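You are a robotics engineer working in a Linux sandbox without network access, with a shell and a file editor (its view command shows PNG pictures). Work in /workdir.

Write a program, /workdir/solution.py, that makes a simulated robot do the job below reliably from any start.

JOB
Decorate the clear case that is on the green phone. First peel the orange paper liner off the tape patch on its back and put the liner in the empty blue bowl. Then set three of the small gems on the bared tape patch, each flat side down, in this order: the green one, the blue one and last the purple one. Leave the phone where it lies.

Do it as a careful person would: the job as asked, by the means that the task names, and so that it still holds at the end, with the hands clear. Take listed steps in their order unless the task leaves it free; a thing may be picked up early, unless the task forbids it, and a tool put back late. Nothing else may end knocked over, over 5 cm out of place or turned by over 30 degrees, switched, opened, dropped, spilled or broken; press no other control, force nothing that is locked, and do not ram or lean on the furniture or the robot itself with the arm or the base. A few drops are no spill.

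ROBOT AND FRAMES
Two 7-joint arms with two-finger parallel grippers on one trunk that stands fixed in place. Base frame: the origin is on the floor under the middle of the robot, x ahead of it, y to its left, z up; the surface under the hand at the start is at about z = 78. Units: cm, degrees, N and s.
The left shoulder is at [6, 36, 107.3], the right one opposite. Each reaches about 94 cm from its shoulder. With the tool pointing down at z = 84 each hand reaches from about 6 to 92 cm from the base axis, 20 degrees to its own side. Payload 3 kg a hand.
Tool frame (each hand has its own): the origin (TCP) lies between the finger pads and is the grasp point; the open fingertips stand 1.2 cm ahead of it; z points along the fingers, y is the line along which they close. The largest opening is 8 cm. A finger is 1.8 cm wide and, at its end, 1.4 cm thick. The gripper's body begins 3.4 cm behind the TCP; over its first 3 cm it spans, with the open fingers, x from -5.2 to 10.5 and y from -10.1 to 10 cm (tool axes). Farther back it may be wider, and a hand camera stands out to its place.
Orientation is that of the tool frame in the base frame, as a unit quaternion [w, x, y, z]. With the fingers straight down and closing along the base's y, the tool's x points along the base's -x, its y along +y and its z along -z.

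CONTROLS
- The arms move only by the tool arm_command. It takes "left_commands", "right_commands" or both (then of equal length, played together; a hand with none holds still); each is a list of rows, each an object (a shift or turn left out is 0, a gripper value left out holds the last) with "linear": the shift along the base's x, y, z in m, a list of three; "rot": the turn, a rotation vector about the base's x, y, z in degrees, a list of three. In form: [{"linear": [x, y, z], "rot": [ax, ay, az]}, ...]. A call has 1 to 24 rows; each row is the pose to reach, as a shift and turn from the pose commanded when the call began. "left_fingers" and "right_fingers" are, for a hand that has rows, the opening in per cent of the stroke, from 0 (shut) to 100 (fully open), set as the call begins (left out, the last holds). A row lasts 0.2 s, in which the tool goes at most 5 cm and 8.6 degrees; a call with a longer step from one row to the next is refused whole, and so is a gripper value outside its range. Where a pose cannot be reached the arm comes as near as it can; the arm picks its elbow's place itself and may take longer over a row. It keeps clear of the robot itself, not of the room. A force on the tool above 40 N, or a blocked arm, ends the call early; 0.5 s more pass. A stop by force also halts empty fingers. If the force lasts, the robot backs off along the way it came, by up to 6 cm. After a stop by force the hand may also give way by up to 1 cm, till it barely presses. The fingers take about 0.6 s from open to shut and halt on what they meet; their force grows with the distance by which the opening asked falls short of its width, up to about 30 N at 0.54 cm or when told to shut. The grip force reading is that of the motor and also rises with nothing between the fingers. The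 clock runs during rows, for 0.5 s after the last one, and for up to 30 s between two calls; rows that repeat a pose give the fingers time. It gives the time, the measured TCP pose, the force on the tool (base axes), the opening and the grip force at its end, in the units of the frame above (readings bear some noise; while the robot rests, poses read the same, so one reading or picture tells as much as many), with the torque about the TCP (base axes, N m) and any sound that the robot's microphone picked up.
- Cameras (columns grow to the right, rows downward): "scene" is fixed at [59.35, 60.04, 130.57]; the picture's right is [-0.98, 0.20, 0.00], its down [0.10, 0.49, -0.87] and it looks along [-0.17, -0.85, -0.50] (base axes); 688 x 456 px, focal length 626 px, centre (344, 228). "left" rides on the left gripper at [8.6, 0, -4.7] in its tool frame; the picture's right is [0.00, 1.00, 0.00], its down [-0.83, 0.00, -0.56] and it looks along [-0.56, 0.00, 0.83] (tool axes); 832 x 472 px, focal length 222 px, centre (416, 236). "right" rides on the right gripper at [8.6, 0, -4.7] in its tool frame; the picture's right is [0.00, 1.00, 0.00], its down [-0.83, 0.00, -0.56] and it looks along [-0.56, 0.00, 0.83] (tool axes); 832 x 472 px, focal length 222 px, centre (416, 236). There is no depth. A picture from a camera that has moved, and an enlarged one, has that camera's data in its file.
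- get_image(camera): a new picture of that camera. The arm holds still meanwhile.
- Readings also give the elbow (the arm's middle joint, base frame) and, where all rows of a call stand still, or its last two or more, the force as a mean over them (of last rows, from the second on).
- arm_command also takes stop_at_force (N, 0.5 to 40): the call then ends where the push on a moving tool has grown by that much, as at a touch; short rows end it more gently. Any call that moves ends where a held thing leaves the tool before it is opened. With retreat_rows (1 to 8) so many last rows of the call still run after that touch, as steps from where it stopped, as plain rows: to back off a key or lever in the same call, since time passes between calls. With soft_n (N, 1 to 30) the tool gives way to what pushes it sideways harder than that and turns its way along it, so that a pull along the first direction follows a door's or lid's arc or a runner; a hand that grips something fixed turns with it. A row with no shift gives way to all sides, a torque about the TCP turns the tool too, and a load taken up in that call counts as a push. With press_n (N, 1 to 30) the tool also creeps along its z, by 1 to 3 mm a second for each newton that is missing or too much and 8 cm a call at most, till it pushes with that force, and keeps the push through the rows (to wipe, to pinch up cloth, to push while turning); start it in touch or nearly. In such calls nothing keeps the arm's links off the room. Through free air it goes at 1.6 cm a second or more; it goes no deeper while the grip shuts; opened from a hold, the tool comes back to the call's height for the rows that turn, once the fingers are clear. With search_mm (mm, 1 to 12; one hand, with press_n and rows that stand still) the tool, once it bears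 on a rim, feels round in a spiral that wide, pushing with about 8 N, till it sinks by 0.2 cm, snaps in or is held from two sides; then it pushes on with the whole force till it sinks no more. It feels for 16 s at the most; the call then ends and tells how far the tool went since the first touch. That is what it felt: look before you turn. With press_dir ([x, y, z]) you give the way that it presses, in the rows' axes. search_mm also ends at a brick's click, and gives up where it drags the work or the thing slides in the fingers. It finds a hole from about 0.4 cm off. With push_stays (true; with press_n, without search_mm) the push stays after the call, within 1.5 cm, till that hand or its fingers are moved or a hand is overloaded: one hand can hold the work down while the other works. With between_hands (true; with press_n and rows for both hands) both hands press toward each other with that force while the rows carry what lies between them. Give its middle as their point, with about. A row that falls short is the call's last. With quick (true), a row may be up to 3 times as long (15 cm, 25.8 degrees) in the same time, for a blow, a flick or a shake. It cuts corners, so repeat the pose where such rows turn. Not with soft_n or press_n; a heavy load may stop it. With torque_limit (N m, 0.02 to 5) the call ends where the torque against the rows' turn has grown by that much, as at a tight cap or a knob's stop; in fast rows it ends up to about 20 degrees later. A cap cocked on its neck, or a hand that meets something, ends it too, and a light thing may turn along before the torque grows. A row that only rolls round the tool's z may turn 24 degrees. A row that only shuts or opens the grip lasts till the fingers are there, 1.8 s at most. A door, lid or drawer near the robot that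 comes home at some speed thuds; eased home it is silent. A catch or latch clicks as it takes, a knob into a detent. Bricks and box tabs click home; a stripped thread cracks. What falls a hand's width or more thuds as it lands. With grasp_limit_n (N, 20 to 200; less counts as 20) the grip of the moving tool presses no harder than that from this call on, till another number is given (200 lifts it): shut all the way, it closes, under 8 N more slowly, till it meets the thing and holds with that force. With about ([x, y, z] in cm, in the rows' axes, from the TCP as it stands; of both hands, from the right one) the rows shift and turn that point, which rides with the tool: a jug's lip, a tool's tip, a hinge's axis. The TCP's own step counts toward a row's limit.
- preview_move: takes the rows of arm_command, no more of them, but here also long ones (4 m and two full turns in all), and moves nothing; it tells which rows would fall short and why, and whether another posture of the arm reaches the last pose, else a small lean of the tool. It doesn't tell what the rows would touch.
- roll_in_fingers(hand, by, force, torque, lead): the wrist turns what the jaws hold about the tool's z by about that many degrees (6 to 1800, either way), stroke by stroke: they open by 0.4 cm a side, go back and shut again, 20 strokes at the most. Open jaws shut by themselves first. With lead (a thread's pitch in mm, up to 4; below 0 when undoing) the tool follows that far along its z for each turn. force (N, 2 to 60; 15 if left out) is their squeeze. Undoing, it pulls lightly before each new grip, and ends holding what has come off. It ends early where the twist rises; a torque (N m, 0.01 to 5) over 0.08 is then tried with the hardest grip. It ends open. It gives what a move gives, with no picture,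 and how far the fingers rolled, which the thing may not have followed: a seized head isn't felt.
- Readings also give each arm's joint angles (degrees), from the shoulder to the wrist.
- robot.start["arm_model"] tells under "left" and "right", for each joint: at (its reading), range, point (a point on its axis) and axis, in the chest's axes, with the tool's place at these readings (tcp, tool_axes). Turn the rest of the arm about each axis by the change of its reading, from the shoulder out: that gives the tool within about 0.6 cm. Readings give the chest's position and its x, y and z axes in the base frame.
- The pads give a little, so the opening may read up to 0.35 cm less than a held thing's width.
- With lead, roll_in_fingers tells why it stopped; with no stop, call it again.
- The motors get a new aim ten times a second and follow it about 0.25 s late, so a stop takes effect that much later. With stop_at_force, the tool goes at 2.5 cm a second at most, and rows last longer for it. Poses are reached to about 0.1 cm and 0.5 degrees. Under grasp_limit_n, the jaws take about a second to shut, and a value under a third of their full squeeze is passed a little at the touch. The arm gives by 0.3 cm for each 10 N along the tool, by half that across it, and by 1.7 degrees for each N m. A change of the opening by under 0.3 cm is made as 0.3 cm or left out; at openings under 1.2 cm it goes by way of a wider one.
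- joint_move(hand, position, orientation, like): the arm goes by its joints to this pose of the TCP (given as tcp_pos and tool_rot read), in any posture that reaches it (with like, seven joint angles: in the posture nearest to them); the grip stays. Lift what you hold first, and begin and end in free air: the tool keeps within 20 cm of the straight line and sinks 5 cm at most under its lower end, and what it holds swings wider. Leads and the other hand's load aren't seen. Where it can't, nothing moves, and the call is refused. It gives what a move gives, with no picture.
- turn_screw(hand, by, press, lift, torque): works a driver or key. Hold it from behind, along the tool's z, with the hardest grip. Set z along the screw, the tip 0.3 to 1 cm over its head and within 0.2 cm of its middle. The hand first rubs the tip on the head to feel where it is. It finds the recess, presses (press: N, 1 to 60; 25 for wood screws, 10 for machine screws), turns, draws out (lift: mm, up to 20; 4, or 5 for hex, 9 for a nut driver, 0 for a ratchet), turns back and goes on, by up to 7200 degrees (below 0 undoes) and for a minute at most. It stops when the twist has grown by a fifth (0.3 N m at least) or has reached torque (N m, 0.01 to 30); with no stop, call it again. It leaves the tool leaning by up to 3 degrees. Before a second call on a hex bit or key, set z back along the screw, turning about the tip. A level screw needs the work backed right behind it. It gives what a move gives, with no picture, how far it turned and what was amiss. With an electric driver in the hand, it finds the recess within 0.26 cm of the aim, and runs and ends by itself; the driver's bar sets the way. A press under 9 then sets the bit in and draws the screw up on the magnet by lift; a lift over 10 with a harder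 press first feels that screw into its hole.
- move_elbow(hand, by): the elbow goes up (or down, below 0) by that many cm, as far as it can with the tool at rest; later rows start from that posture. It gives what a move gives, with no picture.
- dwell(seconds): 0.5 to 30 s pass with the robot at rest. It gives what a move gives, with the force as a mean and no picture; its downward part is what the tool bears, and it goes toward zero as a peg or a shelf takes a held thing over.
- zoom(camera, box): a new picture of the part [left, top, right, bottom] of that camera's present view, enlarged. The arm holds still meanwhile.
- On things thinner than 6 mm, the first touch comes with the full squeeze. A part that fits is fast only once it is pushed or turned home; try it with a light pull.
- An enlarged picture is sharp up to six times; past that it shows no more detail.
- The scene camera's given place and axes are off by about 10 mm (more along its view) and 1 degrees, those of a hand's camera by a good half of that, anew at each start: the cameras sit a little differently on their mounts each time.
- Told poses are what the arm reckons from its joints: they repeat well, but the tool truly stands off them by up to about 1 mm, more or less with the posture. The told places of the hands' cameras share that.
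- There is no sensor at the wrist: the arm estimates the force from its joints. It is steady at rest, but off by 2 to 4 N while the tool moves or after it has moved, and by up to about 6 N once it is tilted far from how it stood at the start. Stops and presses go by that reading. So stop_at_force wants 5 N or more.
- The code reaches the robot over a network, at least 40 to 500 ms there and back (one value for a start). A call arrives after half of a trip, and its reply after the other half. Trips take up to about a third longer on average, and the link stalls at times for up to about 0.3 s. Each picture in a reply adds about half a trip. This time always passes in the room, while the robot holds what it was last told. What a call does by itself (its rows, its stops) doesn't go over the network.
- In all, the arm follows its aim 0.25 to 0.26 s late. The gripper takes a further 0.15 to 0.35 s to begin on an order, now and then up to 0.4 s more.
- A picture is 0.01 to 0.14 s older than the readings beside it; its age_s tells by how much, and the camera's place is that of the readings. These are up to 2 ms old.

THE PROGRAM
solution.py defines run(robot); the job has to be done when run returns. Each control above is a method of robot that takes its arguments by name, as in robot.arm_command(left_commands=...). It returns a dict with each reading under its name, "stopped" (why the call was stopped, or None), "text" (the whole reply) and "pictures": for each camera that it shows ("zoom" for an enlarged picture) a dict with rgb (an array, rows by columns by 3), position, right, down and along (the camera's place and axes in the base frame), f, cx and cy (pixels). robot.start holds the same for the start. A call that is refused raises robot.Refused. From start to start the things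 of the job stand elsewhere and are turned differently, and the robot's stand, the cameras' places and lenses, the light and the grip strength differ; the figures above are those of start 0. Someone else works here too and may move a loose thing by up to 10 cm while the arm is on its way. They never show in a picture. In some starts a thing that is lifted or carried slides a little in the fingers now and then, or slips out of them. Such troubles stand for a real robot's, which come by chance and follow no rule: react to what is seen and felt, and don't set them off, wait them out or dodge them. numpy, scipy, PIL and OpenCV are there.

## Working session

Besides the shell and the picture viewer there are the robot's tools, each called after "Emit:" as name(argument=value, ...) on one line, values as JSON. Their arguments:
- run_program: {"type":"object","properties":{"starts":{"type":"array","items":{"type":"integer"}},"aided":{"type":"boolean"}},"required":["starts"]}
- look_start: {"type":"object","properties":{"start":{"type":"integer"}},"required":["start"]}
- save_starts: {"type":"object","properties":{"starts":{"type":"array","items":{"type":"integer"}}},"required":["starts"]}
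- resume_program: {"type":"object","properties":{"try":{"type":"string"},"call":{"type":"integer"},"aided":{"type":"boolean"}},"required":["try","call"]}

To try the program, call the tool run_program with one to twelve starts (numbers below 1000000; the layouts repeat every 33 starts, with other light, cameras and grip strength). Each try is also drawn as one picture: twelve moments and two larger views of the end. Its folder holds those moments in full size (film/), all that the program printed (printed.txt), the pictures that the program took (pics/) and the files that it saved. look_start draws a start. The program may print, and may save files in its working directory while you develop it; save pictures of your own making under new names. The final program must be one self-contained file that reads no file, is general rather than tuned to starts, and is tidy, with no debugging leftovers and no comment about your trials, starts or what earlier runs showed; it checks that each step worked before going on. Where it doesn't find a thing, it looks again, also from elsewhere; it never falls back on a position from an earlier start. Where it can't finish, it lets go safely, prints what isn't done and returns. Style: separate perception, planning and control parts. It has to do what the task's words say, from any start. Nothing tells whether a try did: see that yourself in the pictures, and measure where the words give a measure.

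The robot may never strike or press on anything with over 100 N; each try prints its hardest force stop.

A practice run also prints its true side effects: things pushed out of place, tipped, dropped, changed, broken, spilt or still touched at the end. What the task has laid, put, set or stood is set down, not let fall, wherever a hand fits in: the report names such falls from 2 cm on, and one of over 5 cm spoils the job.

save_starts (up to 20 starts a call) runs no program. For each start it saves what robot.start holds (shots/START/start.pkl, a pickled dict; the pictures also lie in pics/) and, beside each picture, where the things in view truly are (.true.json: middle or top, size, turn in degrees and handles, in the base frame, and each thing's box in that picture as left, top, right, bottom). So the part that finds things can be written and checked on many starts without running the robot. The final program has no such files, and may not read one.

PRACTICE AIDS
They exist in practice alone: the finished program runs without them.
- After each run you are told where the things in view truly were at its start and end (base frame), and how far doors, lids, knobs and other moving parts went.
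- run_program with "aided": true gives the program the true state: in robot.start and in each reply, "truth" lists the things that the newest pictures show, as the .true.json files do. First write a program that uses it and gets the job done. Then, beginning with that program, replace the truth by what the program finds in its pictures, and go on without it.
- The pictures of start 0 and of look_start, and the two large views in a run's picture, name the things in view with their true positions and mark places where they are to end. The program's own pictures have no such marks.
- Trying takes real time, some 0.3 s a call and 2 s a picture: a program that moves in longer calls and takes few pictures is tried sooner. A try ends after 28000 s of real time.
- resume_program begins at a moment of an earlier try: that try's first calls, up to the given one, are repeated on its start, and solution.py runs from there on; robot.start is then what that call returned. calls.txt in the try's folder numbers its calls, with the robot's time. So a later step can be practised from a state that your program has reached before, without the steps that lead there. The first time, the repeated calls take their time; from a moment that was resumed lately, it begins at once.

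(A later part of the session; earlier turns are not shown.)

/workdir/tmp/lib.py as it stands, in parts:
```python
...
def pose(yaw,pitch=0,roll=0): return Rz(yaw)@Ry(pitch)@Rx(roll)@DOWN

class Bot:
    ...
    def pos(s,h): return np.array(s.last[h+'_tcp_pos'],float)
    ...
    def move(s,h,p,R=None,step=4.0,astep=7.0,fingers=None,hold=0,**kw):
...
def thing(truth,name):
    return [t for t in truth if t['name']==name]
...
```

Emit:
run_program(starts=[0,2,5], aided=true)

```text
start 0: the program ran to its end; ended at 101 s after 65 calls; force stops 2, the hardest at 59 N; side effects: none; picture: runs/018_start0/film.png
truly, at the start (base frame, cm): orange tape liner middle [68.6, -0.1, 79.0], its own corners [[63.1, 2.1, 79.0], [63.5, -3.0, 79.0], [74.0, -2.2, 79.0], [73.6, 2.9, 79.0]], 100% lying open; soaking bowl middle [41.3, -10.8, 81.0], turned 66.0 degrees; flat-back gem middle [61.7, -8.4, 78.2], turned 21.0 degrees; taped case back top [68.7, 0.0, 79.0], turned -86.0 degrees; flat-back gem middle [39.6, 1.8, 78.2], turned 6.0 degrees; flat-back gem middle [55.6, -4.5, 78.2], turned -76.0 degrees; water bead pouch middle [69.7, 11.4, 78.6]; clear phone case middle [69.9, 0.1, 78.5], turned -86.0 degrees; phone middle [69.9, 0.1, 78.5], turned -86.0 degrees; denim phone case middle [72.0, -33.5, 78.9], turned -89.0 degrees; spoon middle [60.5, 36.0, 78.9], turned -82.0 degrees; yellow backdrop board middle [71.5, -38.5, 78.2], turned -91.0 degrees; denim pocket middle [67.2, -46.1, 78.6], its own corners [[63.0, -42.6, 78.5], [62.3, -48.6, 78.5], [67.2, -49.8, 78.8], [68.1, -42.6, 78.7]], 77% lying open; bead bowl middle [74.0, 36.0, 80.8], turned -90.0 degrees; brass jeans button middle [77.0, -46.5, 78.6], turned -90.0 degrees; rubber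 hand roller middle [90.1, -2.1, 78.8], turned -86.0 degrees
truly, at the end (base frame, cm): orange tape liner middle [68.6, -0.1, 79.0], its own corners [[63.1, 2.1, 79.0], [63.5, -3.0, 79.0], [74.0, -2.2, 79.0], [73.6, 2.9, 79.0]], 100% lying open; soaking bowl middle [41.3, -10.8, 81.0], turned 66.0 degrees; flat-back gem middle [62.1, -8.2, 78.2], turned 36.0 degrees; taped case back top [68.7, 0.0, 79.0], turned -86.0 degrees; flat-back gem middle [55.6, -4.5, 78.2], turned -76.0 degrees; clear phone case middle [69.9, 0.1, 78.5], turned -86.0 degrees; phone middle [69.9, 0.1, 78.5], turned -86.0 degrees; water bead pouch middle [69.7, 11.4, 78.6]; spoon middle [60.5, 36.0, 78.9], turned -82.0 degrees; denim phone case middle [72.0, -33.5, 78.9], turned -89.0 degrees; bead bowl middle [74.0, 36.0, 80.8], turned -90.0 degrees; rubber roll middle [90.5, -8.5, 79.3], turned to 0.0 degrees (shut 0.0, open 360.0); rubber hand roller middle [90.1, -2.1, 78.8], turned -86.0 degrees; yellow backdrop board middle [71.5, -38.5, 78.2], turned -91.0 degrees; flat-back gem middle [92.1, -18.1, 78.6], turned -39.0 degrees; gem dish middle [93.5, -20.0, 78.7], turned -90.0 degrees
truly, parts that move: kitchen scale tare button slides from 0 (shut) to 2 (open) mm: -0 at the start, -0 to -0 on the way, -0 at the end; rubber roll turns from 0 (shut) to 360 (open) degrees: 0 at the start, 0 to 0 on the way, 0 at the end
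A 79.23 [(24, np.float64(0.0), 1.9, 0.1, 1.7, ''), (20, np.float64(0.0), 1.6, 0.0, 1.4, ''), (16, np.float64(0.31), 1.18, 6.2, 5.4, 'and): the force on the tool passed ')] lift 1.29 0.0  ([61.7, -8.4, 78.2], 0, 38.0)
   set None ([61.7, -8.4, 78.2], 0)
B 79.25 [(16, np.float64(0.49), 0.91, 0.1, 3.8, 'and): the held thing left the tool;')] lift 1.29 0.0  ([61.8, -8.0, 78.2], 0, 36.0)
   set None ([61.8, -8.0, 78.2], 0)
C 79.24 [(24, np.float64(0.01), 1.9, 0.2, 1.4, ''), (20, np.float64(0.0), 1.6, 0.0, 1.4, ''), (16, np.float64(0.0), 1.41, 17.6, 2.4, '')] lift 1.41 17.4  ([61.8, -8.0, 80.7], 1, 36.0)
   set 0.0 ([61.9, -8.0, 78.2], 0)
D 79.24 [(22, np.float64(0.0), 1.79, 0.1, 1.7, ''), (18, np.float64(0.0), 1.48, 2.6, 1.7, '')] lift 1.48 2.1  ([61.9, -8.0, 80.7], 0, 36.0)
   set 0.0 ([61.9, -8.0, 78.2], 0)
E 79.24 [(22, np.float64(0.0), 1.79, 0.0, 1.5, ''), (18, np.float64(0.09), 1.37, 7.8, 3.1, ''), (14, np.float64(0.48), 0.72, 0.2, 4.6, 'and): the force on the tool passed ')] lift 1.1 0.2  ([62.0, -8.2, 78.2], 0, 36.0)
   set None ([62.0, -8.2, 78.2], 0)
F 79.27 [(17, np.float64(0.37), 1.1, 6.5, 5.8, '')] lift 1.41 0.0  ([62.1, -8.2, 78.2], 0, 36.0)
   set None ([62.1, -8.2, 78.2], 0)

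start 2: the program ran to its end; ended at 93 s after 59 calls; force stops 0; side effects: none; picture: runs/018_start2/film.png
truly, at the start (base frame, cm): orange tape liner middle [63.6, -0.1, 79.0], its own corners [[58.1, 2.1, 79.0], [58.5, -3.0, 79.0], [69.0, -2.2, 79.0], [68.6, 2.9, 79.0]], 100% lying open; soaking bowl middle [36.2, -4.7, 81.0], turned 3.0 degrees; flat-back gem middle [65.1, -13.8, 78.2], turned 76.0 degrees; taped case back top [63.7, 0.0, 79.0], turned -86.0 degrees; flat-back gem middle [50.4, 15.4, 78.2], turned -138.0 degrees; flat-back gem middle [34.4, 6.6, 78.2], turned 9.0 degrees; bead bowl middle [69.0, 36.0, 80.8], turned -90.0 degrees; spoon middle [55.5, 36.0, 78.9], turned -82.0 degrees; water bead pouch middle [64.7, 11.4, 78.6]; dry beads jar lid middle [86.0, 39.0, 83.0], turned -90.0 degrees; denim phone case middle [67.0, -33.5, 78.9], turned -89.0 degrees; charging pad middle [88.0, 23.5, 78.4], turned -90.0 degrees; dry beads jar middle [86.0, 39.0, 80.6], turned -90.0 degrees; clear phone case middle [64.9, 0.1, 78.5], turned -86.0 degrees; phone middle [64.9, 0.1, 78.5], turned -86.0 degrees; yellow backdrop board middle [66.5, -38.5, 78.2], turned -91.0 degrees
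truly, at the end (base frame, cm): orange tape liner middle [63.6, -0.1, 79.0], its own corners [[58.1, 2.1, 79.0], [58.5, -3.0, 79.0], [69.0, -2.2, 79.0], [68.6, 2.9, 79.0]], 100% lying open; soaking bowl middle [36.2, -4.7, 81.0], turned 3.0 degrees; flat-back gem middle [68.6, -7.1, 78.2], turned 77.0 degrees; taped case back top [63.7, 0.0, 79.0], turned -86.0 degrees; flat-back gem middle [50.4, 15.4, 78.2], turned -138.0 degrees; flat-back gem middle [34.4, 6.6, 78.2], turned 9.0 degrees; phone volume down key middle [67.6, -3.5, 78.5], slid to -0.0 (shut 0.0, open 0.0); phone volume up key middle [69.0, -3.3, 78.5], slid to -0.0 (shut 0.0, open 0.0); clear phone case middle [64.9, 0.1, 78.5], turned -86.0 degrees; phone middle [64.9, 0.1, 78.5], turned -86.0 degrees; denim phone case middle [67.0, -33.5, 78.9], turned -89.0 degrees; rubber roll middle [85.5, -8.5, 79.3], turned to 0.0 degrees (shut 0.0, open 360.0); spoon middle [55.5, 36.0, 78.9], turned -82.0 degrees; flat-back gem middle [87.1, -18.1, 78.6], turned -39.0 degrees; rubber hand roller middle [85.1, -2.1, 78.8], turned -86.0 degrees; bead bowl middle [69.0, 36.0, 80.8], turned -90.0 degrees
truly, parts that move: kitchen scale tare button slides from 0 (shut) to 2 (open) mm: -0 at the start, -0 to -0 on the way, -0 at the end; rubber roll turns from 0 (shut) to 360 (open) degrees: 0 at the start, 0 to 0 on the way, 0 at the end; phone volume down key slides from 0 (shut) to 0 (open) mm: -0 at the start, -0 to -0 on the way, -0 at the end; phone volume up key slides from 0 (shut) to 0 (open) mm: -0 at the start, -0 to -0 on the way, -0 at the end
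A 79.14 [(24, np.float64(0.0), 1.94, 0.1, 3.8, ''), (20, np.float64(0.0), 1.66, 0.1, 1.4, ''), (16, np.float64(0.0), 1.26, 0.3, 3.7, '')] lift 1.25 0.0  None
   set None None
B 79.14 [(16, np.float64(0.0), 1.24, 0.2, 3.0, '')] lift 1.25 0.1  None
   set None None
C 79.15 [(24, np.float64(0.0), 1.94, 0.0, 1.8, ''), (20, np.float64(0.0), 1.55, 0.0, 1.7, ''), (16, np.float64(0.0), 1.25, 0.1, 1.8, '')] lift 1.25 0.0  None
   set None None
D 79.13 [(22, np.float64(0.0), 1.76, 0.4, 2.7, ''), (18, np.float64(0.0), 1.45, 0.1, 2.9, '')] lift 1.46 0.0  None
   set None None
E 79.15 [(22, np.float64(0.0), 1.76, 0.0, 2.4, ''), (18, np.float64(0.0), 1.46, 0.2, 3.8, ''), (14, np.float64(0.0), 1.16, 0.3, 4.4, '')] lift 1.16 0.1  None
   set None None
F 79.15 [(17, np.float64(0.0), 1.36, 0.1, 0.8, '')] lift 1.36 0.0  None
   set None None

start 5: the program ran to its end; ended at 86 s after 59 calls; force stops 1, the hardest at 40 N; side effects: none; picture: runs/018_start5/film.png
truly, at the start (base frame, cm): orange tape liner middle [63.6, 4.9, 79.0], its own corners [[58.2, 7.1, 79.0], [58.5, 2.0, 79.0], [69.0, 2.8, 79.0], [68.6, 7.9, 79.0]], 100% lying open; soaking bowl middle [37.1, -28.2, 81.0], turned -99.0 degrees; flat-back gem middle [76.3, 3.3, 78.2], turned 5.0 degrees; taped case back top [63.7, 5.0, 79.0], turned -86.0 degrees; flat-back gem middle [48.8, 36.5, 78.2], turned -90.0 degrees; flat-back gem middle [53.6, 5.7, 78.2], turned -51.0 degrees; denim phone case middle [67.0, -28.5, 78.9], turned -89.0 degrees; water bead pouch middle [64.7, 16.4, 78.6]; yellow backdrop board middle [66.5, -33.5, 78.2], turned -91.0 degrees; spoon middle [55.5, 41.0, 78.9], turned -82.0 degrees; bead bowl middle [69.0, 41.0, 80.8], turned -90.0 degrees; denim pocket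 middle [62.2, -41.2, 78.6], its own corners [[58.0, -37.6, 78.5], [57.3, -43.6, 78.5], [62.2, -44.8, 78.8], [63.1, -37.6, 78.7]], 77% lying open; clear phone case middle [64.9, 5.1, 78.5], turned -86.0 degrees; phone middle [64.9, 5.1, 78.5], turned -86.0 degrees; brass jeans button middle [72.0, -41.5, 78.6], turned -90.0 degrees; charging pad middle [88.0, 28.5, 78.4], turned -90.0 degrees
truly, at the end (base frame, cm): orange tape liner middle [63.6, 4.9, 79.0], its own corners [[58.2, 7.1, 79.0], [58.5, 2.0, 79.0], [69.0, 2.8, 79.0], [68.6, 7.9, 79.0]], 100% lying open; soaking bowl middle [37.1, -28.2, 81.0], turned -99.0 degrees; flat-back gem middle [76.3, 3.3, 78.2], turned 5.0 degrees; taped case back top [63.7, 5.0, 79.0], turned -86.0 degrees; flat-back gem middle [48.8, 36.5, 78.2], turned -90.0 degrees; flat-back gem middle [51.5, 11.3, 78.2], turned -53.0 degrees; clear phone case middle [64.9, 5.1, 78.5], turned -86.0 degrees; phone middle [64.9, 5.1, 78.5], turned -86.0 degrees; water bead pouch middle [64.7, 16.4, 78.6]; spoon middle [55.5, 41.0, 78.9], turned -82.0 degrees; bead bowl middle [69.0, 41.0, 80.8], turned -90.0 degrees; rubber hand roller middle [85.1, 2.9, 78.8], turned -86.0 degrees; rubber roll middle [85.5, -3.5, 79.3], turned to 0.0 degrees (shut 0.0, open 360.0); dry beads jar lid middle [86.0, 44.0, 83.0], turned -90.0 degrees; denim phone case middle [67.0, -28.5, 78.9], turned -89.0 degrees; dry beads jar middle [86.0, 44.0, 80.6], turned -90.0 degrees
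truly, parts that move: rubber roll turns from 0 (shut) to 360 (open) degrees: 0 at the start, 0 to 0 on the way, 0 at the end
A 79.29 [(24, np.float64(0.0), 1.92, 0.0, 3.5, ''), (20, np.float64(-0.03), 1.62, 0.0, 2.2, ''), (16, np.float64(-0.03), 1.31, 0.0, 3.0, '')] lift 1.33 0.0  None
   set None None
B 79.26 [(16, np.float64(0.0), 1.31, 0.0, 1.8, '')] lift 1.33 0.1  None
   set None None
C 79.26 [(24, np.float64(0.0), 1.92, 0.2, 3.0, ''), (20, np.float64(0.0), 1.62, 0.1, 3.2, ''), (16, np.float64(0.0), 1.33, 0.1, 3.3, '')] lift 1.33 0.0  None
   set None None
D 79.24 [(22, np.float64(0.0), 1.8, 0.1, 2.8, ''), (18, np.float64(0.0), 1.39, 0.0, 3.2, '')] lift 1.39 0.0  None
   set None None
E 79.27 [(22, np.float64(0.0), 1.79, 0.2, 3.2, ''), (18, np.float64(0.0), 1.5, 0.0, 3.6, ''), (14, np.float64(0.0), 1.09, 0.1, 3.9, '')] lift 1.09 0.1  None
   set None None
F 79.27 [(17, np.float64(0.01), 1.39, 0.0, -0.4, '')] lift 1.39 0.0  None
   set None None
```

```bash
cd /workdir && cat > tmp/e1.py <<'E'
def gemtruth(b,H,g,rad=14):
    r=b.r.get_image(camera=H)
    L=[t for t in thing(r['truth'],'flat-back gem') if np.linalg.norm(np.array(t['centre'])[:2]-g[:2])<rad]
    L.sort(key=lambda t:np.linalg.norm(np.array(t['centre'])[:2]-g[:2]))
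    return L[0] if L else None
def run(robot):
    b=Bot(robot)
    G=[np.array(t['centre']) for t in thing(robot.start['truth'],'flat-back gem') if 40<t['centre'][0]<72 and t['centre'][1]<15]
    g=min(G,key=lambda p:p[1]).copy(); g[2]=78
    rng=np.random.default_rng(int(abs(g[0]*100+g[1]*7)))
    H='right';k=0
    out=open('log.txt','w')
    b.move('left',[55,35,100])
    b.move(H,g+[0,0,12],pose(0),fingers=32)
    t=gemtruth(b,H,g); g[:2]=t['centre'][:2]
    b.move(H,g+[0,0,4])
    t=gemtruth(b,H,g); g[:2]=t['centre'][:2]
    for it in range(20):
        pre,seq=[(0.15,'soft'),(0.35,'soft'),(0.15,'firm'),(0.35,'firm'),(0.0,'soft')][it%5]
        off=np.r_[rng.uniform(-.15,.15,2),0]; yaw=rng.uniform(-25,25)
        b.move(H,g+off+[0,0,1.7],pose(yaw))
        b.move(H,g+off+[0,0,0.5],step=0.05,stop_at_force=5)
        b.move(H,b.cmd[H][0],hold=3,press_n=4)
        p0=b.pos(H); b.move(H,p0-[0,0,pre],hold=2); z0=b.pos(H)[2]; f0=b.last[H+'_wrist_force'][2]
        log=[]
        def st(f):
            b.move(H,b.cmd[H][0],hold=3,fingers=f)
            l=b.last; log.append(f"{f}:{l[H+'_tcp_pos'][2]-z0:.2f}/{l[H+'_finger_gap']}/{l[H+'_grasp_force']}"+('!' if l['stopped'] else ''))
            return l[H+'_grasp_force']
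        if seq=='soft':
            st(27)
            for w in (18.4,17.6,16.8,16):
                st(w+4)
                if st(w)>2: break
        else:
            st(28);st(24);st(20);st(16)
        b.move(H,p0+[0,0,2.5],step=0.5); l=b.last
        t=gemtruth(b,H,g)
        ok=l[H+'_finger_gap']>1.0 and t and t['centre'][2]>79
        print('OK ' if ok else 'BAD',pre,seq,off[:2].round(2),f0,' '.join(log[1:]),'lift',l[H+'_finger_gap'],l[H+'_grasp_force'],t and t['tilt'],file=out,flush=True)
        if ok:
            b.move(H,p0+[0,0,0.4],step=0.5)
            b.move(H,p0+[0,0,-0.5],step=0.05,stop_at_force=5)
            b.move(H,b.cmd[H][0],hold=3,fingers=32)
            b.move(H,p0+[0,0,2.5],step=0.5)
        else:
            b.move(H,p0+[0,0,2.5],step=0.5,fingers=32,hold=3)
        t=gemtruth(b,H,g)
        if t: g[:2]=t['centre'][:2]
        if not t or t['tilt']>20: print('lost',t,file=out,flush=True); break
E
cat tmp/lib.py tmp/e1.py > solution.py
```

```text
(no output)
```

Emit:
run_program(starts=[0,2,5], aided=true)

```text
start 0: the program ran to its end; ended at 425 s after 279 calls; force stops 8, the hardest at 64 N; side effects: none; picture: runs/019_start0/film.png
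truly, at the start (base frame, cm): orange tape liner middle [68.6, -0.1, 79.0], its own corners [[63.1, 2.1, 79.0], [63.5, -3.0, 79.0], [74.0, -2.2, 79.0], [73.6, 2.9, 79.0]], 100% lying open; soaking bowl middle [41.3, -10.8, 81.0], turned 66.0 degrees; flat-back gem middle [61.7, -8.4, 78.2], turned 21.0 degrees; taped case back top [68.7, 0.0, 79.0], turned -86.0 degrees; flat-back gem middle [39.6, 1.8, 78.2], turned 6.0 degrees; flat-back gem middle [55.6, -4.5, 78.2], turned -76.0 degrees; water bead pouch middle [69.7, 11.4, 78.6]; clear phone case middle [69.9, 0.1, 78.5], turned -86.0 degrees; phone middle [69.9, 0.1, 78.5], turned -86.0 degrees; denim phone case middle [72.0, -33.5, 78.9], turned -89.0 degrees; spoon middle [60.5, 36.0, 78.9], turned -82.0 degrees; yellow backdrop board middle [71.5, -38.5, 78.2], turned -91.0 degrees; denim pocket middle [67.2, -46.1, 78.6], its own corners [[63.0, -42.6, 78.5], [62.3, -48.6, 78.5], [67.2, -49.8, 78.8], [68.1, -42.6, 78.7]], 77% lying open; bead bowl middle [74.0, 36.0, 80.8], turned -90.0 degrees; brass jeans button middle [77.0, -46.5, 78.6], turned -90.0 degrees; rubber hand roller middle [90.1, -2.1, 78.8], turned -86.0 degrees
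truly, at the end (base frame, cm): orange tape liner middle [68.6, 0.8, 79.0], its own corners [[63.0, 2.4, 79.0], [63.9, -2.6, 79.0], [74.2, -0.9, 79.0], [73.4, 4.1, 79.0]], 100% lying open; soaking bowl middle [41.3, -10.8, 81.0], turned 66.0 degrees; flat-back gem middle [63.9, -6.1, 78.2], turned -70.0 degrees; taped case back top [68.8, 0.8, 79.0], turned -81.0 degrees; flat-back gem middle [55.6, -4.5, 78.2], turned -76.0 degrees; clear phone case middle [70.0, 1.0, 78.5], turned -81.0 degrees; phone middle [70.0, 1.0, 78.5], turned -81.0 degrees; water bead pouch middle [69.7, 11.4, 78.6]; spoon middle [60.5, 36.0, 78.9], turned -82.0 degrees; rubber hand roller middle [90.1, -2.1, 78.8], turned -86.0 degrees; rubber roll middle [90.5, -8.5, 79.3], turned to 0.0 degrees (shut 0.0, open 360.0); bead bowl middle [74.0, 36.0, 80.8], turned -90.0 degrees; denim phone case middle [72.0, -33.5, 78.9], turned -89.0 degrees; flat-back gem middle [92.1, -18.1, 78.6], turned -39.0 degrees; gem dish middle [93.5, -20.0, 78.7], turned -90.0 degrees; yellow backdrop board middle [71.5, -38.5, 78.2], turned -91.0 degrees
truly, parts that move: kitchen scale tare button slides from 0 (shut) to 2 (open) mm: -0 at the start, -0 to -0 on the way, -0 at the end; rubber roll turns from 0 (shut) to 360 (open) degrees: 0 at the start, 0 to 0 on the way, 0 at the end

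start 2: the program ran to its end; ended at 440 s after 277 calls; force stops 10, the hardest at 45 N; side effects: none; picture: runs/019_start2/film.png
truly, at the start (base frame, cm): orange tape liner middle [63.6, -0.1, 79.0], its own corners [[58.1, 2.1, 79.0], [58.5, -3.0, 79.0], [69.0, -2.2, 79.0], [68.6, 2.9, 79.0]], 100% lying open; soaking bowl middle [36.2, -4.7, 81.0], turned 3.0 degrees; flat-back gem middle [65.1, -13.8, 78.2], turned 76.0 degrees; taped case back top [63.7, 0.0, 79.0], turned -86.0 degrees; flat-back gem middle [50.4, 15.4, 78.2], turned -138.0 degrees; flat-back gem middle [34.4, 6.6, 78.2], turned 9.0 degrees; bead bowl middle [69.0, 36.0, 80.8], turned -90.0 degrees; spoon middle [55.5, 36.0, 78.9], turned -82.0 degrees; water bead pouch middle [64.7, 11.4, 78.6]; dry beads jar lid middle [86.0, 39.0, 83.0], turned -90.0 degrees; denim phone case middle [67.0, -33.5, 78.9], turned -89.0 degrees; charging pad middle [88.0, 23.5, 78.4], turned -90.0 degrees; dry beads jar middle [86.0, 39.0, 80.6], turned -90.0 degrees; clear phone case middle [64.9, 0.1, 78.5], turned -86.0 degrees; phone middle [64.9, 0.1, 78.5], turned -86.0 degrees; yellow backdrop board middle [66.5, -38.5, 78.2], turned -91.0 degrees
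truly, at the end (base frame, cm): orange tape liner middle [63.6, -0.1, 79.0], its own corners [[58.1, 2.1, 79.0], [58.5, -3.0, 79.0], [69.0, -2.2, 79.0], [68.6, 2.9, 79.0]], 100% lying open; soaking bowl middle [36.2, -4.7, 81.0], turned 3.0 degrees; flat-back gem middle [66.3, -10.0, 78.2], turned 113.0 degrees; taped case back top [63.7, 0.0, 79.0], turned -86.0 degrees; flat-back gem middle [50.4, 15.4, 78.2], turned -138.0 degrees; flat-back gem middle [34.4, 6.6, 78.2], turned 9.0 degrees; phone volume down key middle [67.6, -3.5, 78.5], slid to -0.0 (shut 0.0, open 0.0); clear phone case middle [64.9, 0.1, 78.5], turned -86.0 degrees; phone middle [64.9, 0.1, 78.5], turned -86.0 degrees; rubber roll middle [85.5, -8.5, 79.3], turned to 0.0 degrees (shut 0.0, open 360.0); rubber hand roller middle [85.1, -2.1, 78.8], turned -86.0 degrees; spoon middle [55.5, 36.0, 78.9], turned -82.0 degrees; water bead pouch middle [64.7, 11.4, 78.6]; flat-back gem middle [87.1, -18.1, 78.6], turned -39.0 degrees; denim phone case middle [67.0, -33.5, 78.9], turned -89.0 degrees; bead bowl middle [69.0, 36.0, 80.8], turned -90.0 degrees
truly, parts that move: kitchen scale tare button slides from 0 (shut) to 2 (open) mm: -0 at the start, -0 to -0 on the way, -0 at the end; rubber roll turns from 0 (shut) to 360 (open) degrees: 0 at the start, 0 to 0 on the way, 0 at the end; phone volume down key slides from 0 (shut) to 0 (open) mm: -0 at the start, -0 to -0 on the way, -0 at the end; phone volume up key slides from 0 (shut) to 0 (open) mm: -0 at the start, -0 to -0 on the way, -0 at the end; volume down key cover slides from 0 (shut) to 1 (open) mm: -0 at the start, -0 to -0 on the way, -0 at the end; volume up key cover slides from 0 (shut) to 1 (open) mm: -0 at the start, -0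 to -0 on the way, -0 at the end

start 5: the program ran to its end; ended at 296 s after 203 calls; force stops 3, the hardest at 46 N; side effects: gem tipped; picture: runs/019_start5/film.png
truly, at the start (base frame, cm): orange tape liner middle [63.6, 4.9, 79.0], its own corners [[58.2, 7.1, 79.0], [58.5, 2.0, 79.0], [69.0, 2.8, 79.0], [68.6, 7.9, 79.0]], 100% lying open; soaking bowl middle [37.1, -28.2, 81.0], turned -99.0 degrees; flat-back gem middle [76.3, 3.3, 78.2], turned 5.0 degrees; taped case back top [63.7, 5.0, 79.0], turned -86.0 degrees; flat-back gem middle [48.8, 36.5, 78.2], turned -90.0 degrees; flat-back gem middle [53.6, 5.7, 78.2], turned -51.0 degrees; denim phone case middle [67.0, -28.5, 78.9], turned -89.0 degrees; water bead pouch middle [64.7, 16.4, 78.6]; yellow backdrop board middle [66.5, -33.5, 78.2], turned -91.0 degrees; spoon middle [55.5, 41.0, 78.9], turned -82.0 degrees; bead bowl middle [69.0, 41.0, 80.8], turned -90.0 degrees; denim pocket middle [62.2, -41.2, 78.6], its own corners [[58.0, -37.6, 78.5], [57.3, -43.6, 78.5], [62.2, -44.8, 78.8], [63.1, -37.6, 78.7]], 77% lying open; clear phone case middle [64.9, 5.1, 78.5], turned -86.0 degrees; phone middle [64.9, 5.1, 78.5], turned -86.0 degrees; brass jeans button middle [72.0, -41.5, 78.6], turned -90.0 degrees; charging pad middle [88.0, 28.5, 78.4], turned -90.0 degrees
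truly, at the end (base frame, cm): orange tape liner middle [63.6, 4.9, 79.0], its own corners [[58.2, 7.1, 79.0], [58.5, 2.0, 79.0], [69.0, 2.8, 79.0], [68.6, 7.9, 79.0]], 100% lying open; soaking bowl middle [37.1, -28.2, 81.0], turned -99.0 degrees; flat-back gem middle [76.3, 3.3, 78.2], turned 5.0 degrees; taped case back top [63.7, 5.0, 79.0], turned -86.0 degrees; flat-back gem middle [48.8, 36.5, 78.2], turned -90.0 degrees; flat-back gem middle [53.7, 7.2, 78.2], turned 89.0 degrees; clear phone case middle [64.9, 5.1, 78.5], turned -86.0 degrees; phone middle [64.9, 5.1, 78.5], turned -86.0 degrees; water bead pouch middle [64.7, 16.4, 78.6]; spoon middle [55.5, 41.0, 78.9], turned -82.0 degrees; bead bowl middle [69.0, 41.0, 80.8], turned -90.0 degrees; rubber hand roller middle [85.1, 2.9, 78.8], turned -86.0 degrees; rubber roll middle [85.5, -3.5, 79.3], turned to 0.0 degrees (shut 0.0, open 360.0); dry beads jar lid middle [86.0, 44.0, 83.0], turned -90.0 degrees; dry beads jar middle [86.0, 44.0, 80.6], turned -90.0 degrees; denim phone case middle [67.0, -28.5, 78.9], turned -89.0 degrees
truly, parts that move: rubber roll turns from 0 (shut) to 360 (open) degrees: 0 at the start, 0 to 0 on the way, 0 at the end
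```

```bash
cd /workdir && for d in runs/019_*; do echo $d; sort -k2,3 -s $d/log.txt; done
```

```text
runs/019_start0
OK  0.0 soft [ 0.13 -0.04] 4.0 22.4:0.00/1.82/0.1 18.4:0.39/1.79/1.3! 21.6:0.03/1.75/0.0 17.6:0.04/1.37/28.0 lift 1.37 27.8 2
OK  0.15 firm [ 0.04 -0.01] 7.6 24:0.00/1.94/0.6 20:0.00/1.6/0.6 16:-0.03/1.41/17.3 lift 1.41 16.6 0
OK  0.35 firm [-0.03  0.1 ] 10.7 24:-0.01/1.94/0.6 20:0.02/1.67/2.2 16:0.00/1.41/16.5 lift 1.41 17.1 1
OK  0.35 firm [ 0.   -0.05] 12.2 24:0.00/1.94/0.7 20:0.00/1.67/1.9 16:0.02/1.41/16.7 lift 1.41 15.9 4
OK  0.35 soft [-0.07  0.08] 12.6 22.4:0.00/1.82/0.8 18.4:0.00/1.56/0.9 21.6:0.00/1.82/0.1 17.6:0.05/1.44/13.2 lift 1.37 29.9 4
OK  0.35 soft [0.13 0.02] 11.3 22.4:0.00/1.79/0.1 18.4:0.00/1.41/14.0 lift 1.41 13.1 3
BAD 0.0 soft [-0.09  0.04] 3.3 22.4:-0.01/1.82/0.3 18.4:-0.01/1.52/0.2 21.6:-0.01/1.82/0.0 17.6:0.50/1.22/3.3! lift 1.44 0.0 0
BAD 0.0 soft [-0.03 -0.06] 6.1 22.4:0.00/1.79/0.0 18.4:0.00/1.52/0.7 21.6:0.00/1.82/0.1 17.6:0.49/1.03/0.3! 20.8:0.18/1.71/0.1 16.8:0.18/1.37/0.8 20:0.18/1.67/0.1 16:0.21/1.33/0.7! lift 1.29 0.1 0
BAD 0.0 soft [0.1  0.12] 3.8 22.4:0.04/1.82/0.8 18.4:0.05/1.44/0.7 21.6:0.07/1.71/0.1 17.6:0.07/1.41/0.0 20.8:0.07/1.71/0.1 16.8:0.07/1.33/0.0 20:0.07/1.63/0.0 16:0.07/1.33/0.1 lift 1.33 0.0 0
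BAD 0.15 firm [-0.02  0.14] 8.3 24:0.02/1.98/0.8 20:-0.01/1.6/0.7 16:0.15/1.29/13.7 lift 1.33 0.0 0
BAD 0.15 firm [0.13 0.05] 7.7 24:0.00/1.98/2.0 20:0.00/1.6/0.2 16:0.47/0.23/0.1! lift 1.25 0.1 0
BAD 0.15 firm [0.13 0.09] 6.8 24:0.00/1.98/1.5 20:0.00/1.6/0.5 16:0.15/1.25/26.0 lift 1.25 0.0 0
BAD 0.15 soft [ 0.02 -0.1 ] 8.3 22.4:-0.02/1.86/0.7 18.4:-0.02/1.52/1.7 21.6:-0.02/1.79/0.0 17.6:0.26/1.22/6.7! lift 1.52 0.1 0
BAD 0.15 soft [-0.03 -0.02] 6.5 22.4:0.02/1.79/0.0 18.4:0.12/1.33/8.7 lift 1.48 0.0 0
BAD 0.15 soft [-0.12  0.09] 6.7 22.4:0.01/1.75/0.5 18.4:0.03/1.33/27.4 lift 1.44 0.0 0
BAD 0.15 soft [-0.13 -0.03] 7.1 22.4:0.00/1.82/0.3 18.4:0.00/1.52/0.4 21.6:0.00/1.82/0.0 17.6:0.01/2.39/0.2 20.8:0.03/1.63/0.0 16.8:0.51/1.41/0.7! 20:0.38/1.6/0.0 16:0.38/1.29/0.0 lift 1.29 0.0 0
BAD 0.35 firm [-0.14  0.12] 8.9 24:0.00/1.94/0.7 20:0.00/1.71/1.9 16:0.04/1.37/18.2 lift 0.8 0.7 0
BAD 0.35 firm [ 0.   -0.02] 10.9 24:0.00/1.94/0.4 20:0.00/1.6/1.5 16:0.00/1.37/17.8 lift 0.8 0.1 1
BAD 0.35 soft [-0.05 -0.14] 11.9 22.4:0.00/1.82/1.3 18.4:0.00/1.56/0.0 21.6:0.00/1.82/0.1 17.6:0.33/1.14/5.0! lift 1.44 0.0 0
BAD 0.35 soft [-0.02 -0.05] 11.1 22.4:0.00/1.82/1.5 18.4:0.00/1.63/3.3 lift 1.52 0.1 0
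runs/019_start2
OK  0.0 soft [-0.01  0.1 ] 3.9 22.4:0.00/1.82/0.6 18.4:0.08/1.37/4.4 lift 1.37 5.4 0
OK  0.0 soft [-0.14  0.08] 4.1 22.4:0.00/1.75/0.0 18.4:0.00/1.52/2.7 lift 1.52 2.7 1
OK  0.15 soft [0.08 0.09] 8.4 22.4:0.00/1.75/0.1 18.4:0.00/1.51/2.4 lift 1.5 1.8 0
OK  0.15 soft [ 0.01 -0.06] 6.1 22.4:-0.01/1.76/0.3 18.4:-0.01/1.52/2.8 lift 1.52 2.5 0
OK  0.15 soft [ 0.11 -0.05] 7.7 22.4:0.00/1.84/0.0 18.4:0.00/1.49/2.4 lift 1.49 2.1 0
OK  0.35 firm [0.14 0.  ] 11.5 24:0.00/1.94/1.2 20:0.00/1.63/0.1 16:0.00/1.4/20.1 lift 1.4 19.4 2
OK  0.35 firm [0.06 0.07] 11.2 24:-0.01/1.9/0.8 20:-0.01/1.62/1.3 16:-0.01/1.3/10.7! lift 1.3 10.9 29
OK  0.35 soft [-0.03 -0.02] 11.0 22.4:0.01/1.75/0.0 18.4:0.14/1.42/7.8! lift 1.42 7.7 3
OK  0.35 soft [ 0.01 -0.05] 10.4 22.4:0.00/1.78/0.1 18.4:0.00/1.4/32.8! lift 1.4 32.6 0
OK  0.35 soft [0.04 0.06] 11.9 22.4:-0.01/1.78/0.5 18.4:-0.01/1.43/7.9 lift 1.3 3.0 0
BAD 0.0 soft [-0.11 -0.06] 4.5 22.4:0.00/1.76/0.6 18.4:0.49/1.43/0.0! 21.6:0.49/1.74/0.5 17.6:0.47/1.43/0.0 20.8:0.47/1.73/0.0 16.8:0.47/1.33/0.1 20:0.47/1.62/0.1 16:0.47/1.32/0.1 lift 1.32 0.1 0
BAD 0.0 soft [-0.15  0.09] 4.6 22.4:-0.01/1.79/0.0 18.4:0.00/1.58/0.0! 21.6:0.01/1.58/0.1 17.6:0.01/1.58/0.2 20.8:0.01/1.58/0.0 16.8:0.48/1.38/0.1! 20:0.45/1.68/0.2 16:0.45/1.28/0.0 lift 1.28 0.1 0
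BAD 0.15 firm [ 0.14 -0.04] 6.4 24:-0.02/1.92/0.1 20:-0.02/1.63/0.5 16:0.47/0.38/0.0! lift 1.27 0.1 0
BAD 0.15 firm [0.03 0.02] 6.3 24:-0.02/1.98/1.3 20:-0.02/1.6/0.5 16:0.04/1.33/18.7 lift 0.86 0.0 0
BAD 0.15 firm [-0.12 -0.02] 7.4 24:0.01/1.9/0.1 20:0.01/1.6/0.7 16:0.04/1.36/19.9 lift 1.27 0.0 0
BAD 0.15 firm [-0.05  0.07] 6.3 24:-0.01/1.91/0.2 20:-0.02/1.64/1.4 16:0.31/1.18/5.3! lift 1.36 0.1 0
BAD 0.15 soft [-0.09  0.11] 7.0 22.4:0.00/1.82/0.9 18.4:0.01/1.55/0.9 21.6:0.01/1.82/0.2 17.6:0.21/1.27/3.2 lift 1.49 0.1 0
BAD 0.35 firm [-0.02 -0.05] 10.6 24:0.00/1.93/0.5 20:0.00/1.63/0.1 16:0.01/1.38/17.6 lift 1.14 8.4 0
BAD 0.35 firm [-0.08  0.07] 11.2 24:0.00/1.97/0.2 20:0.00/1.57/0.2 16:0.02/1.36/19.9 lift 0.95 0.0 0
BAD 0.35 soft [-0.06 -0.02] 11.2 22.4:0.02/1.82/1.8 18.4:0.06/1.38/10.4 lift 1.43 0.1 0
runs/019_start5
OK  0.0 soft [-0.02 -0.07] 4.1 22.4:0.02/1.84/0.3 18.4:0.03/1.48/2.3 lift 1.48 2.4 0
OK  0.0 soft [ 0.02 -0.06] 4.5 22.4:0.02/1.84/0.1 18.4:0.50/0.99/5.4! lift 1.5 0.2 158
OK  0.15 firm [-0.03  0.12] 6.8 24:0.01/1.89/0.9 20:0.01/1.6/0.5 16:0.02/1.38/18.0 lift 1.39 19.0 11
OK  0.15 soft [ 0.04 -0.13] 5.6 22.4:0.00/1.82/0.8 18.4:0.00/1.48/2.1 lift 1.5 2.3 0
OK  0.35 firm [0.05 0.1 ] 11.3 24:-0.01/1.94/0.3 20:-0.01/1.67/1.1 16:-0.01/1.39/18.3 lift 1.34 18.5 8
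OK  0.35 soft [ 0.07 -0.07] 12.0 22.4:0.00/1.84/2.0 18.4:0.00/1.46/1.5 21.6:0.01/1.75/0.1 17.6:0.17/1.38/7.5 lift 1.38 8.2 8
OK  0.35 soft [ 0.09 -0.09] 12.4 22.4:0.02/1.77/0.5 18.4:0.02/1.5/1.0 21.6:0.03/1.8/0.1 17.6:0.14/1.38/10.9! lift 1.38 10.6 11
BAD 0.0 soft [-0.12  0.09] 3.5 22.4:0.00/1.79/0.7 18.4:0.00/1.51/1.5 21.6:0.02/1.79/0.0 17.6:0.21/1.28/4.0 lift 1.51 0.1 0
BAD 0.15 firm [-0.05  0.07] 8.5 24:0.01/1.96/1.3 20:0.01/1.58/1.0 16:0.48/0.0/5.7! lift 1.29 0.1 0
BAD 0.15 firm [-0.03  0.12] 5.9 24:0.00/1.96/0.6 20:0.00/1.6/1.2 16:0.01/1.39/18.3 lift 0.0 5.1 0
BAD 0.15 soft [ 0.11 -0.  ] 6.9 22.4:0.03/1.8/0.3 18.4:0.12/1.34/7.8! lift 1.51 0.2 0
BAD 0.15 soft [ 0.14 -0.01] 8.5 22.4:-0.01/1.77/0.1 18.4:0.13/1.34/4.2 lift 1.6 0.0 0
BAD 0.35 firm [-0.09 -0.02] 11.6 24:0.02/1.97/0.4 20:0.02/1.56/0.0 16:0.48/0.37/0.0! lift 1.28 0.1 0
BAD 0.35 firm [0.05 0.11] 10.6 24:0.01/1.97/1.5 20:0.01/1.6/0.6 16:0.04/1.34/18.3 lift 0.0 0.1 0
BAD 0.35 soft [0.07 0.09] 11.1 22.4:-0.02/1.82/0.0 18.4:0.00/1.43/13.5 lift 1.45 0.0 0
lost {'name': 'flat-back gem', 'centre': [53.7, 7.2, 78.2], 'size': [1.6, 1.5, 0.5], 'yaw': 89.0, 'tilt': 180, 'foot_top_z': [78.0, 78.5]}
```

```bash
cd /workdir
cat > tmp/e1.py <<'E'
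def gemtruth(b,H,g,rad=14):
    r=b.r.get_image(camera=H)
    L=[t for t in thing(r['truth'],'flat-back gem') if np.linalg.norm(np.array(t['centre'])[:2]-g[:2])<rad]
    L.sort(key=lambda t:np.linalg.norm(np.array(t['centre'])[:2]-g[:2]))
    return L[0] if L else None
def run(robot):
    b=Bot(robot)
    G=[np.array(t['centre']) for t in thing(robot.start['truth'],'flat-back gem') if 40<t['centre'][0]<72 and t['centre'][1]<15]
    g=min(G,key=lambda p:p[1]).copy(); g[2]=78
    rng=np.random.default_rng(int(abs(g[0]*100+g[1]*7)))
    H='right';k=0
    out=open('log.txt','w')
    b.move('left',[55,35,100])
    b.move(H,g+[0,0,12],pose(0),fingers=32)
    res=[]
    for a in (22.4,22.4,22.4,22.4,22.4,30,30,30,30,30):
        b.move(H,b.cmd[H][0],hold=3,fingers=a); b.move(H,b.cmd[H][0],hold=3,fingers=18.4); res.append((b.last[H+'_finger_gap'],b.last[H+'_grasp_force']))
    print('AIR',res,file=out)
    b.move(H,b.cmd[H][0],hold=3,fingers=32)
    t=gemtruth(b,H,g); g[:2]=t['centre'][:2]
    b.move(H,g+[0,0,4])
    t=gemtruth(b,H,g); g[:2]=t['centre'][:2]
    home=g.copy()
    for it in range(16):
        seq,par=[('wedge',(17.5,5)),('ladder',0),('wedge',(17.5,9)),('wedge',(16.5,7))][it%4]
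        off=np.r_[rng.uniform(-.15,.15,2),0]; yaw=rng.uniform(-25,25)
        b.move(H,g+off+[0,0,1.7],pose(yaw))
        b.move(H,g+off+[0,0,0.5],step=0.05,stop_at_force=5)
        b.move(H,b.cmd[H][0],hold=3,press_n=3)
        p0=b.pos(H); z0=p0[2]
        log=[]
        def note(f):
            l=b.last; log.append(f"{f}:{l[H+'_tcp_pos'][2]-z0:.2f}/{l[H+'_finger_gap']}/{l[H+'_grasp_force']}/F{l[H+'_wrist_force'][2]}"+('!' if l['stopped'] else ''))
            return l[H+'_grasp_force']
        def st(f,quiet=False):
            b.move(H,b.cmd[H][0],hold=3,fingers=f)
            if not quiet: return note(f)
        st(28,1);st(24.2,1);st(20.2)
        if seq=='ladder':
            for w in (19.4,18.9,18.4,17.9):
                st(w+4,1)
                if st(w)>1.3: break
        else:
            st(24.2,1)
            b.move(H,p0+[0,0,0.55],step=0.3); st(par[0]+4,1); st(par[0])
            b.move(H,p0+[0,0,-0.03*par[1]+0.05],step=0.04,hold=2); note('dn')
        b.move(H,p0+[0,0,2.5],step=0.3); note('up')
        b.move(H,p0+[-6,0,4],step=3); b.move(H,p0+[0,0,2.5],step=3);b.r.dwell(seconds=8); l=b.last
        t=gemtruth(b,H,g)
        ok=t and t['centre'][2]>79
        print('OK ' if ok else 'BAD',seq,par,off[:2].round(2),' '.join(log),'late',l[H+'_finger_gap'],l[H+'_grasp_force'],t and t['tilt'],file=out,flush=True)
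        if ok:
            q=np.r_[home[:2],p0[2]]
            b.move(H,q+[0,0,0.4],step=0.5)
            b.move(H,q+[0,0,-0.5],step=0.05,stop_at_force=5)
            b.move(H,b.cmd[H][0],hold=3,fingers=32)
            b.move(H,q+[0,0,2.5],step=0.5)
        else:
            b.move(H,p0+[0,0,2.5],step=0.5,fingers=32,hold=3)
        t=gemtruth(b,H,g)
        if t: g[:2]=t['centre'][:2]
        if not t or t['tilt']>20: print('lost',t,file=out,flush=True); break
E
cat tmp/lib.py tmp/e1.py > solution.py
```

```text
(no output)
```

Emit:
run_program(starts=[0,2,5], aided=true)

```text
start 0: the program ran to its end; ended at 682 s after 337 calls; force stops 1, the hardest at 44 N; side effects: none; picture: runs/020_start0/film.png
truly, at the start (base frame, cm): orange tape liner middle [68.6, -0.1, 79.0], its own corners [[63.1, 2.1, 79.0], [63.5, -3.0, 79.0], [74.0, -2.2, 79.0], [73.6, 2.9, 79.0]], 100% lying open; soaking bowl middle [41.3, -10.8, 81.0], turned 66.0 degrees; flat-back gem middle [61.7, -8.4, 78.2], turned 21.0 degrees; taped case back top [68.7, 0.0, 79.0], turned -86.0 degrees; flat-back gem middle [39.6, 1.8, 78.2], turned 6.0 degrees; flat-back gem middle [55.6, -4.5, 78.2], turned -76.0 degrees; water bead pouch middle [69.7, 11.4, 78.6]; clear phone case middle [69.9, 0.1, 78.5], turned -86.0 degrees; phone middle [69.9, 0.1, 78.5], turned -86.0 degrees; denim phone case middle [72.0, -33.5, 78.9], turned -89.0 degrees; spoon middle [60.5, 36.0, 78.9], turned -82.0 degrees; yellow backdrop board middle [71.5, -38.5, 78.2], turned -91.0 degrees; denim pocket middle [67.2, -46.1, 78.6], its own corners [[63.0, -42.6, 78.5], [62.3, -48.6, 78.5], [67.2, -49.8, 78.8], [68.1, -42.6, 78.7]], 77% lying open; bead bowl middle [74.0, 36.0, 80.8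], turned -90.0 degrees; brass jeans button middle [77.0, -46.5, 78.6], turned -90.0 degrees; rubber hand roller middle [90.1, -2.1, 78.8], turned -86.0 degrees
truly, at the end (base frame, cm): orange tape liner middle [68.6, -0.1, 79.0], its own corners [[63.1, 2.1, 79.0], [63.5, -3.0, 79.0], [74.0, -2.2, 79.0], [73.6, 2.9, 79.0]], 100% lying open; soaking bowl middle [41.3, -10.8, 81.0], turned 66.0 degrees; flat-back gem middle [61.7, -8.5, 78.2], turned -31.0 degrees; taped case back top [68.7, 0.0, 79.0], turned -86.0 degrees; flat-back gem middle [55.6, -4.5, 78.2], turned -76.0 degrees; clear phone case middle [69.9, 0.1, 78.5], turned -86.0 degrees; phone middle [69.9, 0.1, 78.5], turned -86.0 degrees; water bead pouch middle [69.7, 11.4, 78.6]; spoon middle [60.5, 36.0, 78.9], turned -82.0 degrees; denim phone case middle [72.0, -33.5, 78.9], turned -89.0 degrees; bead bowl middle [74.0, 36.0, 80.8], turned -90.0 degrees; rubber roll middle [90.5, -8.5, 79.3], turned to 0.0 degrees (shut 0.0, open 360.0); rubber hand roller middle [90.1, -2.1, 78.8], turned -86.0 degrees; yellow backdrop board middle [71.5, -38.5, 78.2], turned -91.0 degrees; flat-back gem middle [92.1, -18.1, 78.6], turned -39.0 degrees; gem dish middle [93.5, -20.0, 78.7], turned -90.0 degrees
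truly, parts that move: kitchen scale tare button slides from 0 (shut) to 2 (open) mm: -0 at the start, -0 to -0 on the way, -0 at the end; rubber roll turns from 0 (shut) to 360 (open) degrees: 0 at the start, 0 to 0 on the way, 0 at the end

start 2: the program ran to its end; ended at 717 s after 348 calls; force stops 1, the hardest at 142 N; side effects: none; picture: runs/020_start2/film.png
truly, at the start (base frame, cm): orange tape liner middle [63.6, -0.1, 79.0], its own corners [[58.1, 2.1, 79.0], [58.5, -3.0, 79.0], [69.0, -2.2, 79.0], [68.6, 2.9, 79.0]], 100% lying open; soaking bowl middle [36.2, -4.7, 81.0], turned 3.0 degrees; flat-back gem middle [65.1, -13.8, 78.2], turned 76.0 degrees; taped case back top [63.7, 0.0, 79.0], turned -86.0 degrees; flat-back gem middle [50.4, 15.4, 78.2], turned -138.0 degrees; flat-back gem middle [34.4, 6.6, 78.2], turned 9.0 degrees; bead bowl middle [69.0, 36.0, 80.8], turned -90.0 degrees; spoon middle [55.5, 36.0, 78.9], turned -82.0 degrees; water bead pouch middle [64.7, 11.4, 78.6]; dry beads jar lid middle [86.0, 39.0, 83.0], turned -90.0 degrees; denim phone case middle [67.0, -33.5, 78.9], turned -89.0 degrees; charging pad middle [88.0, 23.5, 78.4], turned -90.0 degrees; dry beads jar middle [86.0, 39.0, 80.6], turned -90.0 degrees; clear phone case middle [64.9, 0.1, 78.5], turned -86.0 degrees; phone middle [64.9, 0.1, 78.5], turned -86.0 degrees; yellow backdrop board middle [66.5, -38.5, 78.2], turned -91.0 degrees
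truly, at the end (base frame, cm): orange tape liner middle [63.6, -0.1, 79.0], its own corners [[58.1, 2.1, 79.0], [58.5, -3.0, 79.0], [69.0, -2.2, 79.0], [68.6, 2.9, 79.0]], 100% lying open; soaking bowl middle [36.2, -4.7, 81.0], turned 3.0 degrees; flat-back gem middle [65.2, -13.7, 78.2], turned 45.0 degrees; taped case back top [63.7, 0.0, 79.0], turned -86.0 degrees; flat-back gem middle [50.4, 15.4, 78.2], turned -138.0 degrees; flat-back gem middle [34.4, 6.6, 78.2], turned 9.0 degrees; phone volume down key middle [67.6, -3.5, 78.5], slid to -0.0 (shut 0.0, open 0.0); phone volume up key middle [69.0, -3.3, 78.5], slid to -0.0 (shut 0.0, open 0.0); clear phone case middle [64.9, 0.1, 78.5], turned -86.0 degrees; phone middle [64.9, 0.1, 78.5], turned -86.0 degrees; denim phone case middle [67.0, -33.5, 78.9], turned -89.0 degrees; rubber roll middle [85.5, -8.5, 79.3], turned to 0.0 degrees (shut 0.0, open 360.0); spoon middle [55.5, 36.0, 78.9], turned -82.0 degrees; flat-back gem middle [87.1, -18.1, 78.6], turned -39.0 degrees; rubber hand roller middle [85.1, -2.1, 78.8], turned -86.0 degrees; bead bowl middle [69.0, 36.0, 80.8], turned -90.0 degrees
truly, parts that move: kitchen scale tare button slides from 0 (shut) to 2 (open) mm: -0 at the start, -0 to -0 on the way, -0 at the end; rubber roll turns from 0 (shut) to 360 (open) degrees: 0 at the start, 0 to 0 on the way, 0 at the end; phone volume down key slides from 0 (shut) to 0 (open) mm: -0 at the start, -0 to -0 on the way, -0 at the end; phone volume up key slides from 0 (shut) to 0 (open) mm: -0 at the start, -0 to -0 on the way, -0 at the end; volume down key cover slides from 0 (shut) to 1 (open) mm: -0 at the start, -0 to -0 on the way, -0 at the end; volume up key cover slides from 0 (shut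) to 1 (open) mm: -0 at the start, -0 to -0 on the way, -0 at the end

start 5: the program ran to its end; ended at 641 s after 331 calls; force stops 3, the hardest at 40 N; side effects: none; picture: runs/020_start5/film.png
truly, at the start (base frame, cm): orange tape liner middle [63.6, 4.9, 79.0], its own corners [[58.2, 7.1, 79.0], [58.5, 2.0, 79.0], [69.0, 2.8, 79.0], [68.6, 7.9, 79.0]], 100% lying open; soaking bowl middle [37.1, -28.2, 81.0], turned -99.0 degrees; flat-back gem middle [76.3, 3.3, 78.2], turned 5.0 degrees; taped case back top [63.7, 5.0, 79.0], turned -86.0 degrees; flat-back gem middle [48.8, 36.5, 78.2], turned -90.0 degrees; flat-back gem middle [53.6, 5.7, 78.2], turned -51.0 degrees; denim phone case middle [67.0, -28.5, 78.9], turned -89.0 degrees; water bead pouch middle [64.7, 16.4, 78.6]; yellow backdrop board middle [66.5, -33.5, 78.2], turned -91.0 degrees; spoon middle [55.5, 41.0, 78.9], turned -82.0 degrees; bead bowl middle [69.0, 41.0, 80.8], turned -90.0 degrees; denim pocket middle [62.2, -41.2, 78.6], its own corners [[58.0, -37.6, 78.5], [57.3, -43.6, 78.5], [62.2, -44.8, 78.8], [63.1, -37.6, 78.7]], 77% lying open; clear phone case middle [64.9, 5.1, 78.5], turned -86.0 degrees; phone middle [64.9, 5.1, 78.5], turned -86.0 degrees; brass jeans button middle [72.0, -41.5, 78.6], turned -90.0 degrees; charging pad middle [88.0, 28.5, 78.4], turned -90.0 degrees
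truly, at the end (base frame, cm): orange tape liner middle [63.6, 4.9, 79.0], its own corners [[58.2, 7.1, 79.0], [58.5, 2.0, 79.0], [69.0, 2.8, 79.0], [68.6, 7.9, 79.0]], 100% lying open; soaking bowl middle [37.1, -28.2, 81.0], turned -99.0 degrees; flat-back gem middle [76.3, 3.3, 78.2], turned 5.0 degrees; taped case back top [63.7, 5.0, 79.0], turned -86.0 degrees; flat-back gem middle [48.8, 36.5, 78.2], turned -90.0 degrees; flat-back gem middle [53.8, 5.8, 78.2], turned -34.0 degrees; clear phone case middle [64.9, 5.1, 78.5], turned -86.0 degrees; phone middle [64.9, 5.1, 78.5], turned -86.0 degrees; water bead pouch middle [64.7, 16.4, 78.6]; spoon middle [55.5, 41.0, 78.9], turned -82.0 degrees; bead bowl middle [69.0, 41.0, 80.8], turned -90.0 degrees; rubber hand roller middle [85.1, 2.9, 78.8], turned -86.0 degrees; rubber roll middle [85.5, -3.5, 79.3], turned to 0.0 degrees (shut 0.0, open 360.0); dry beads jar lid middle [86.0, 44.0, 83.0], turned -90.0 degrees; denim phone case middle [67.0, -28.5, 78.9], turned -89.0 degrees; dry beads jar middle [86.0, 44.0, 80.6], turned -90.0 degrees
truly, parts that move: rubber roll turns from 0 (shut) to 360 (open) degrees: 0 at the start, 0 to 0 on the way, 0 at the end
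  NOTE ['heard: thud']
```

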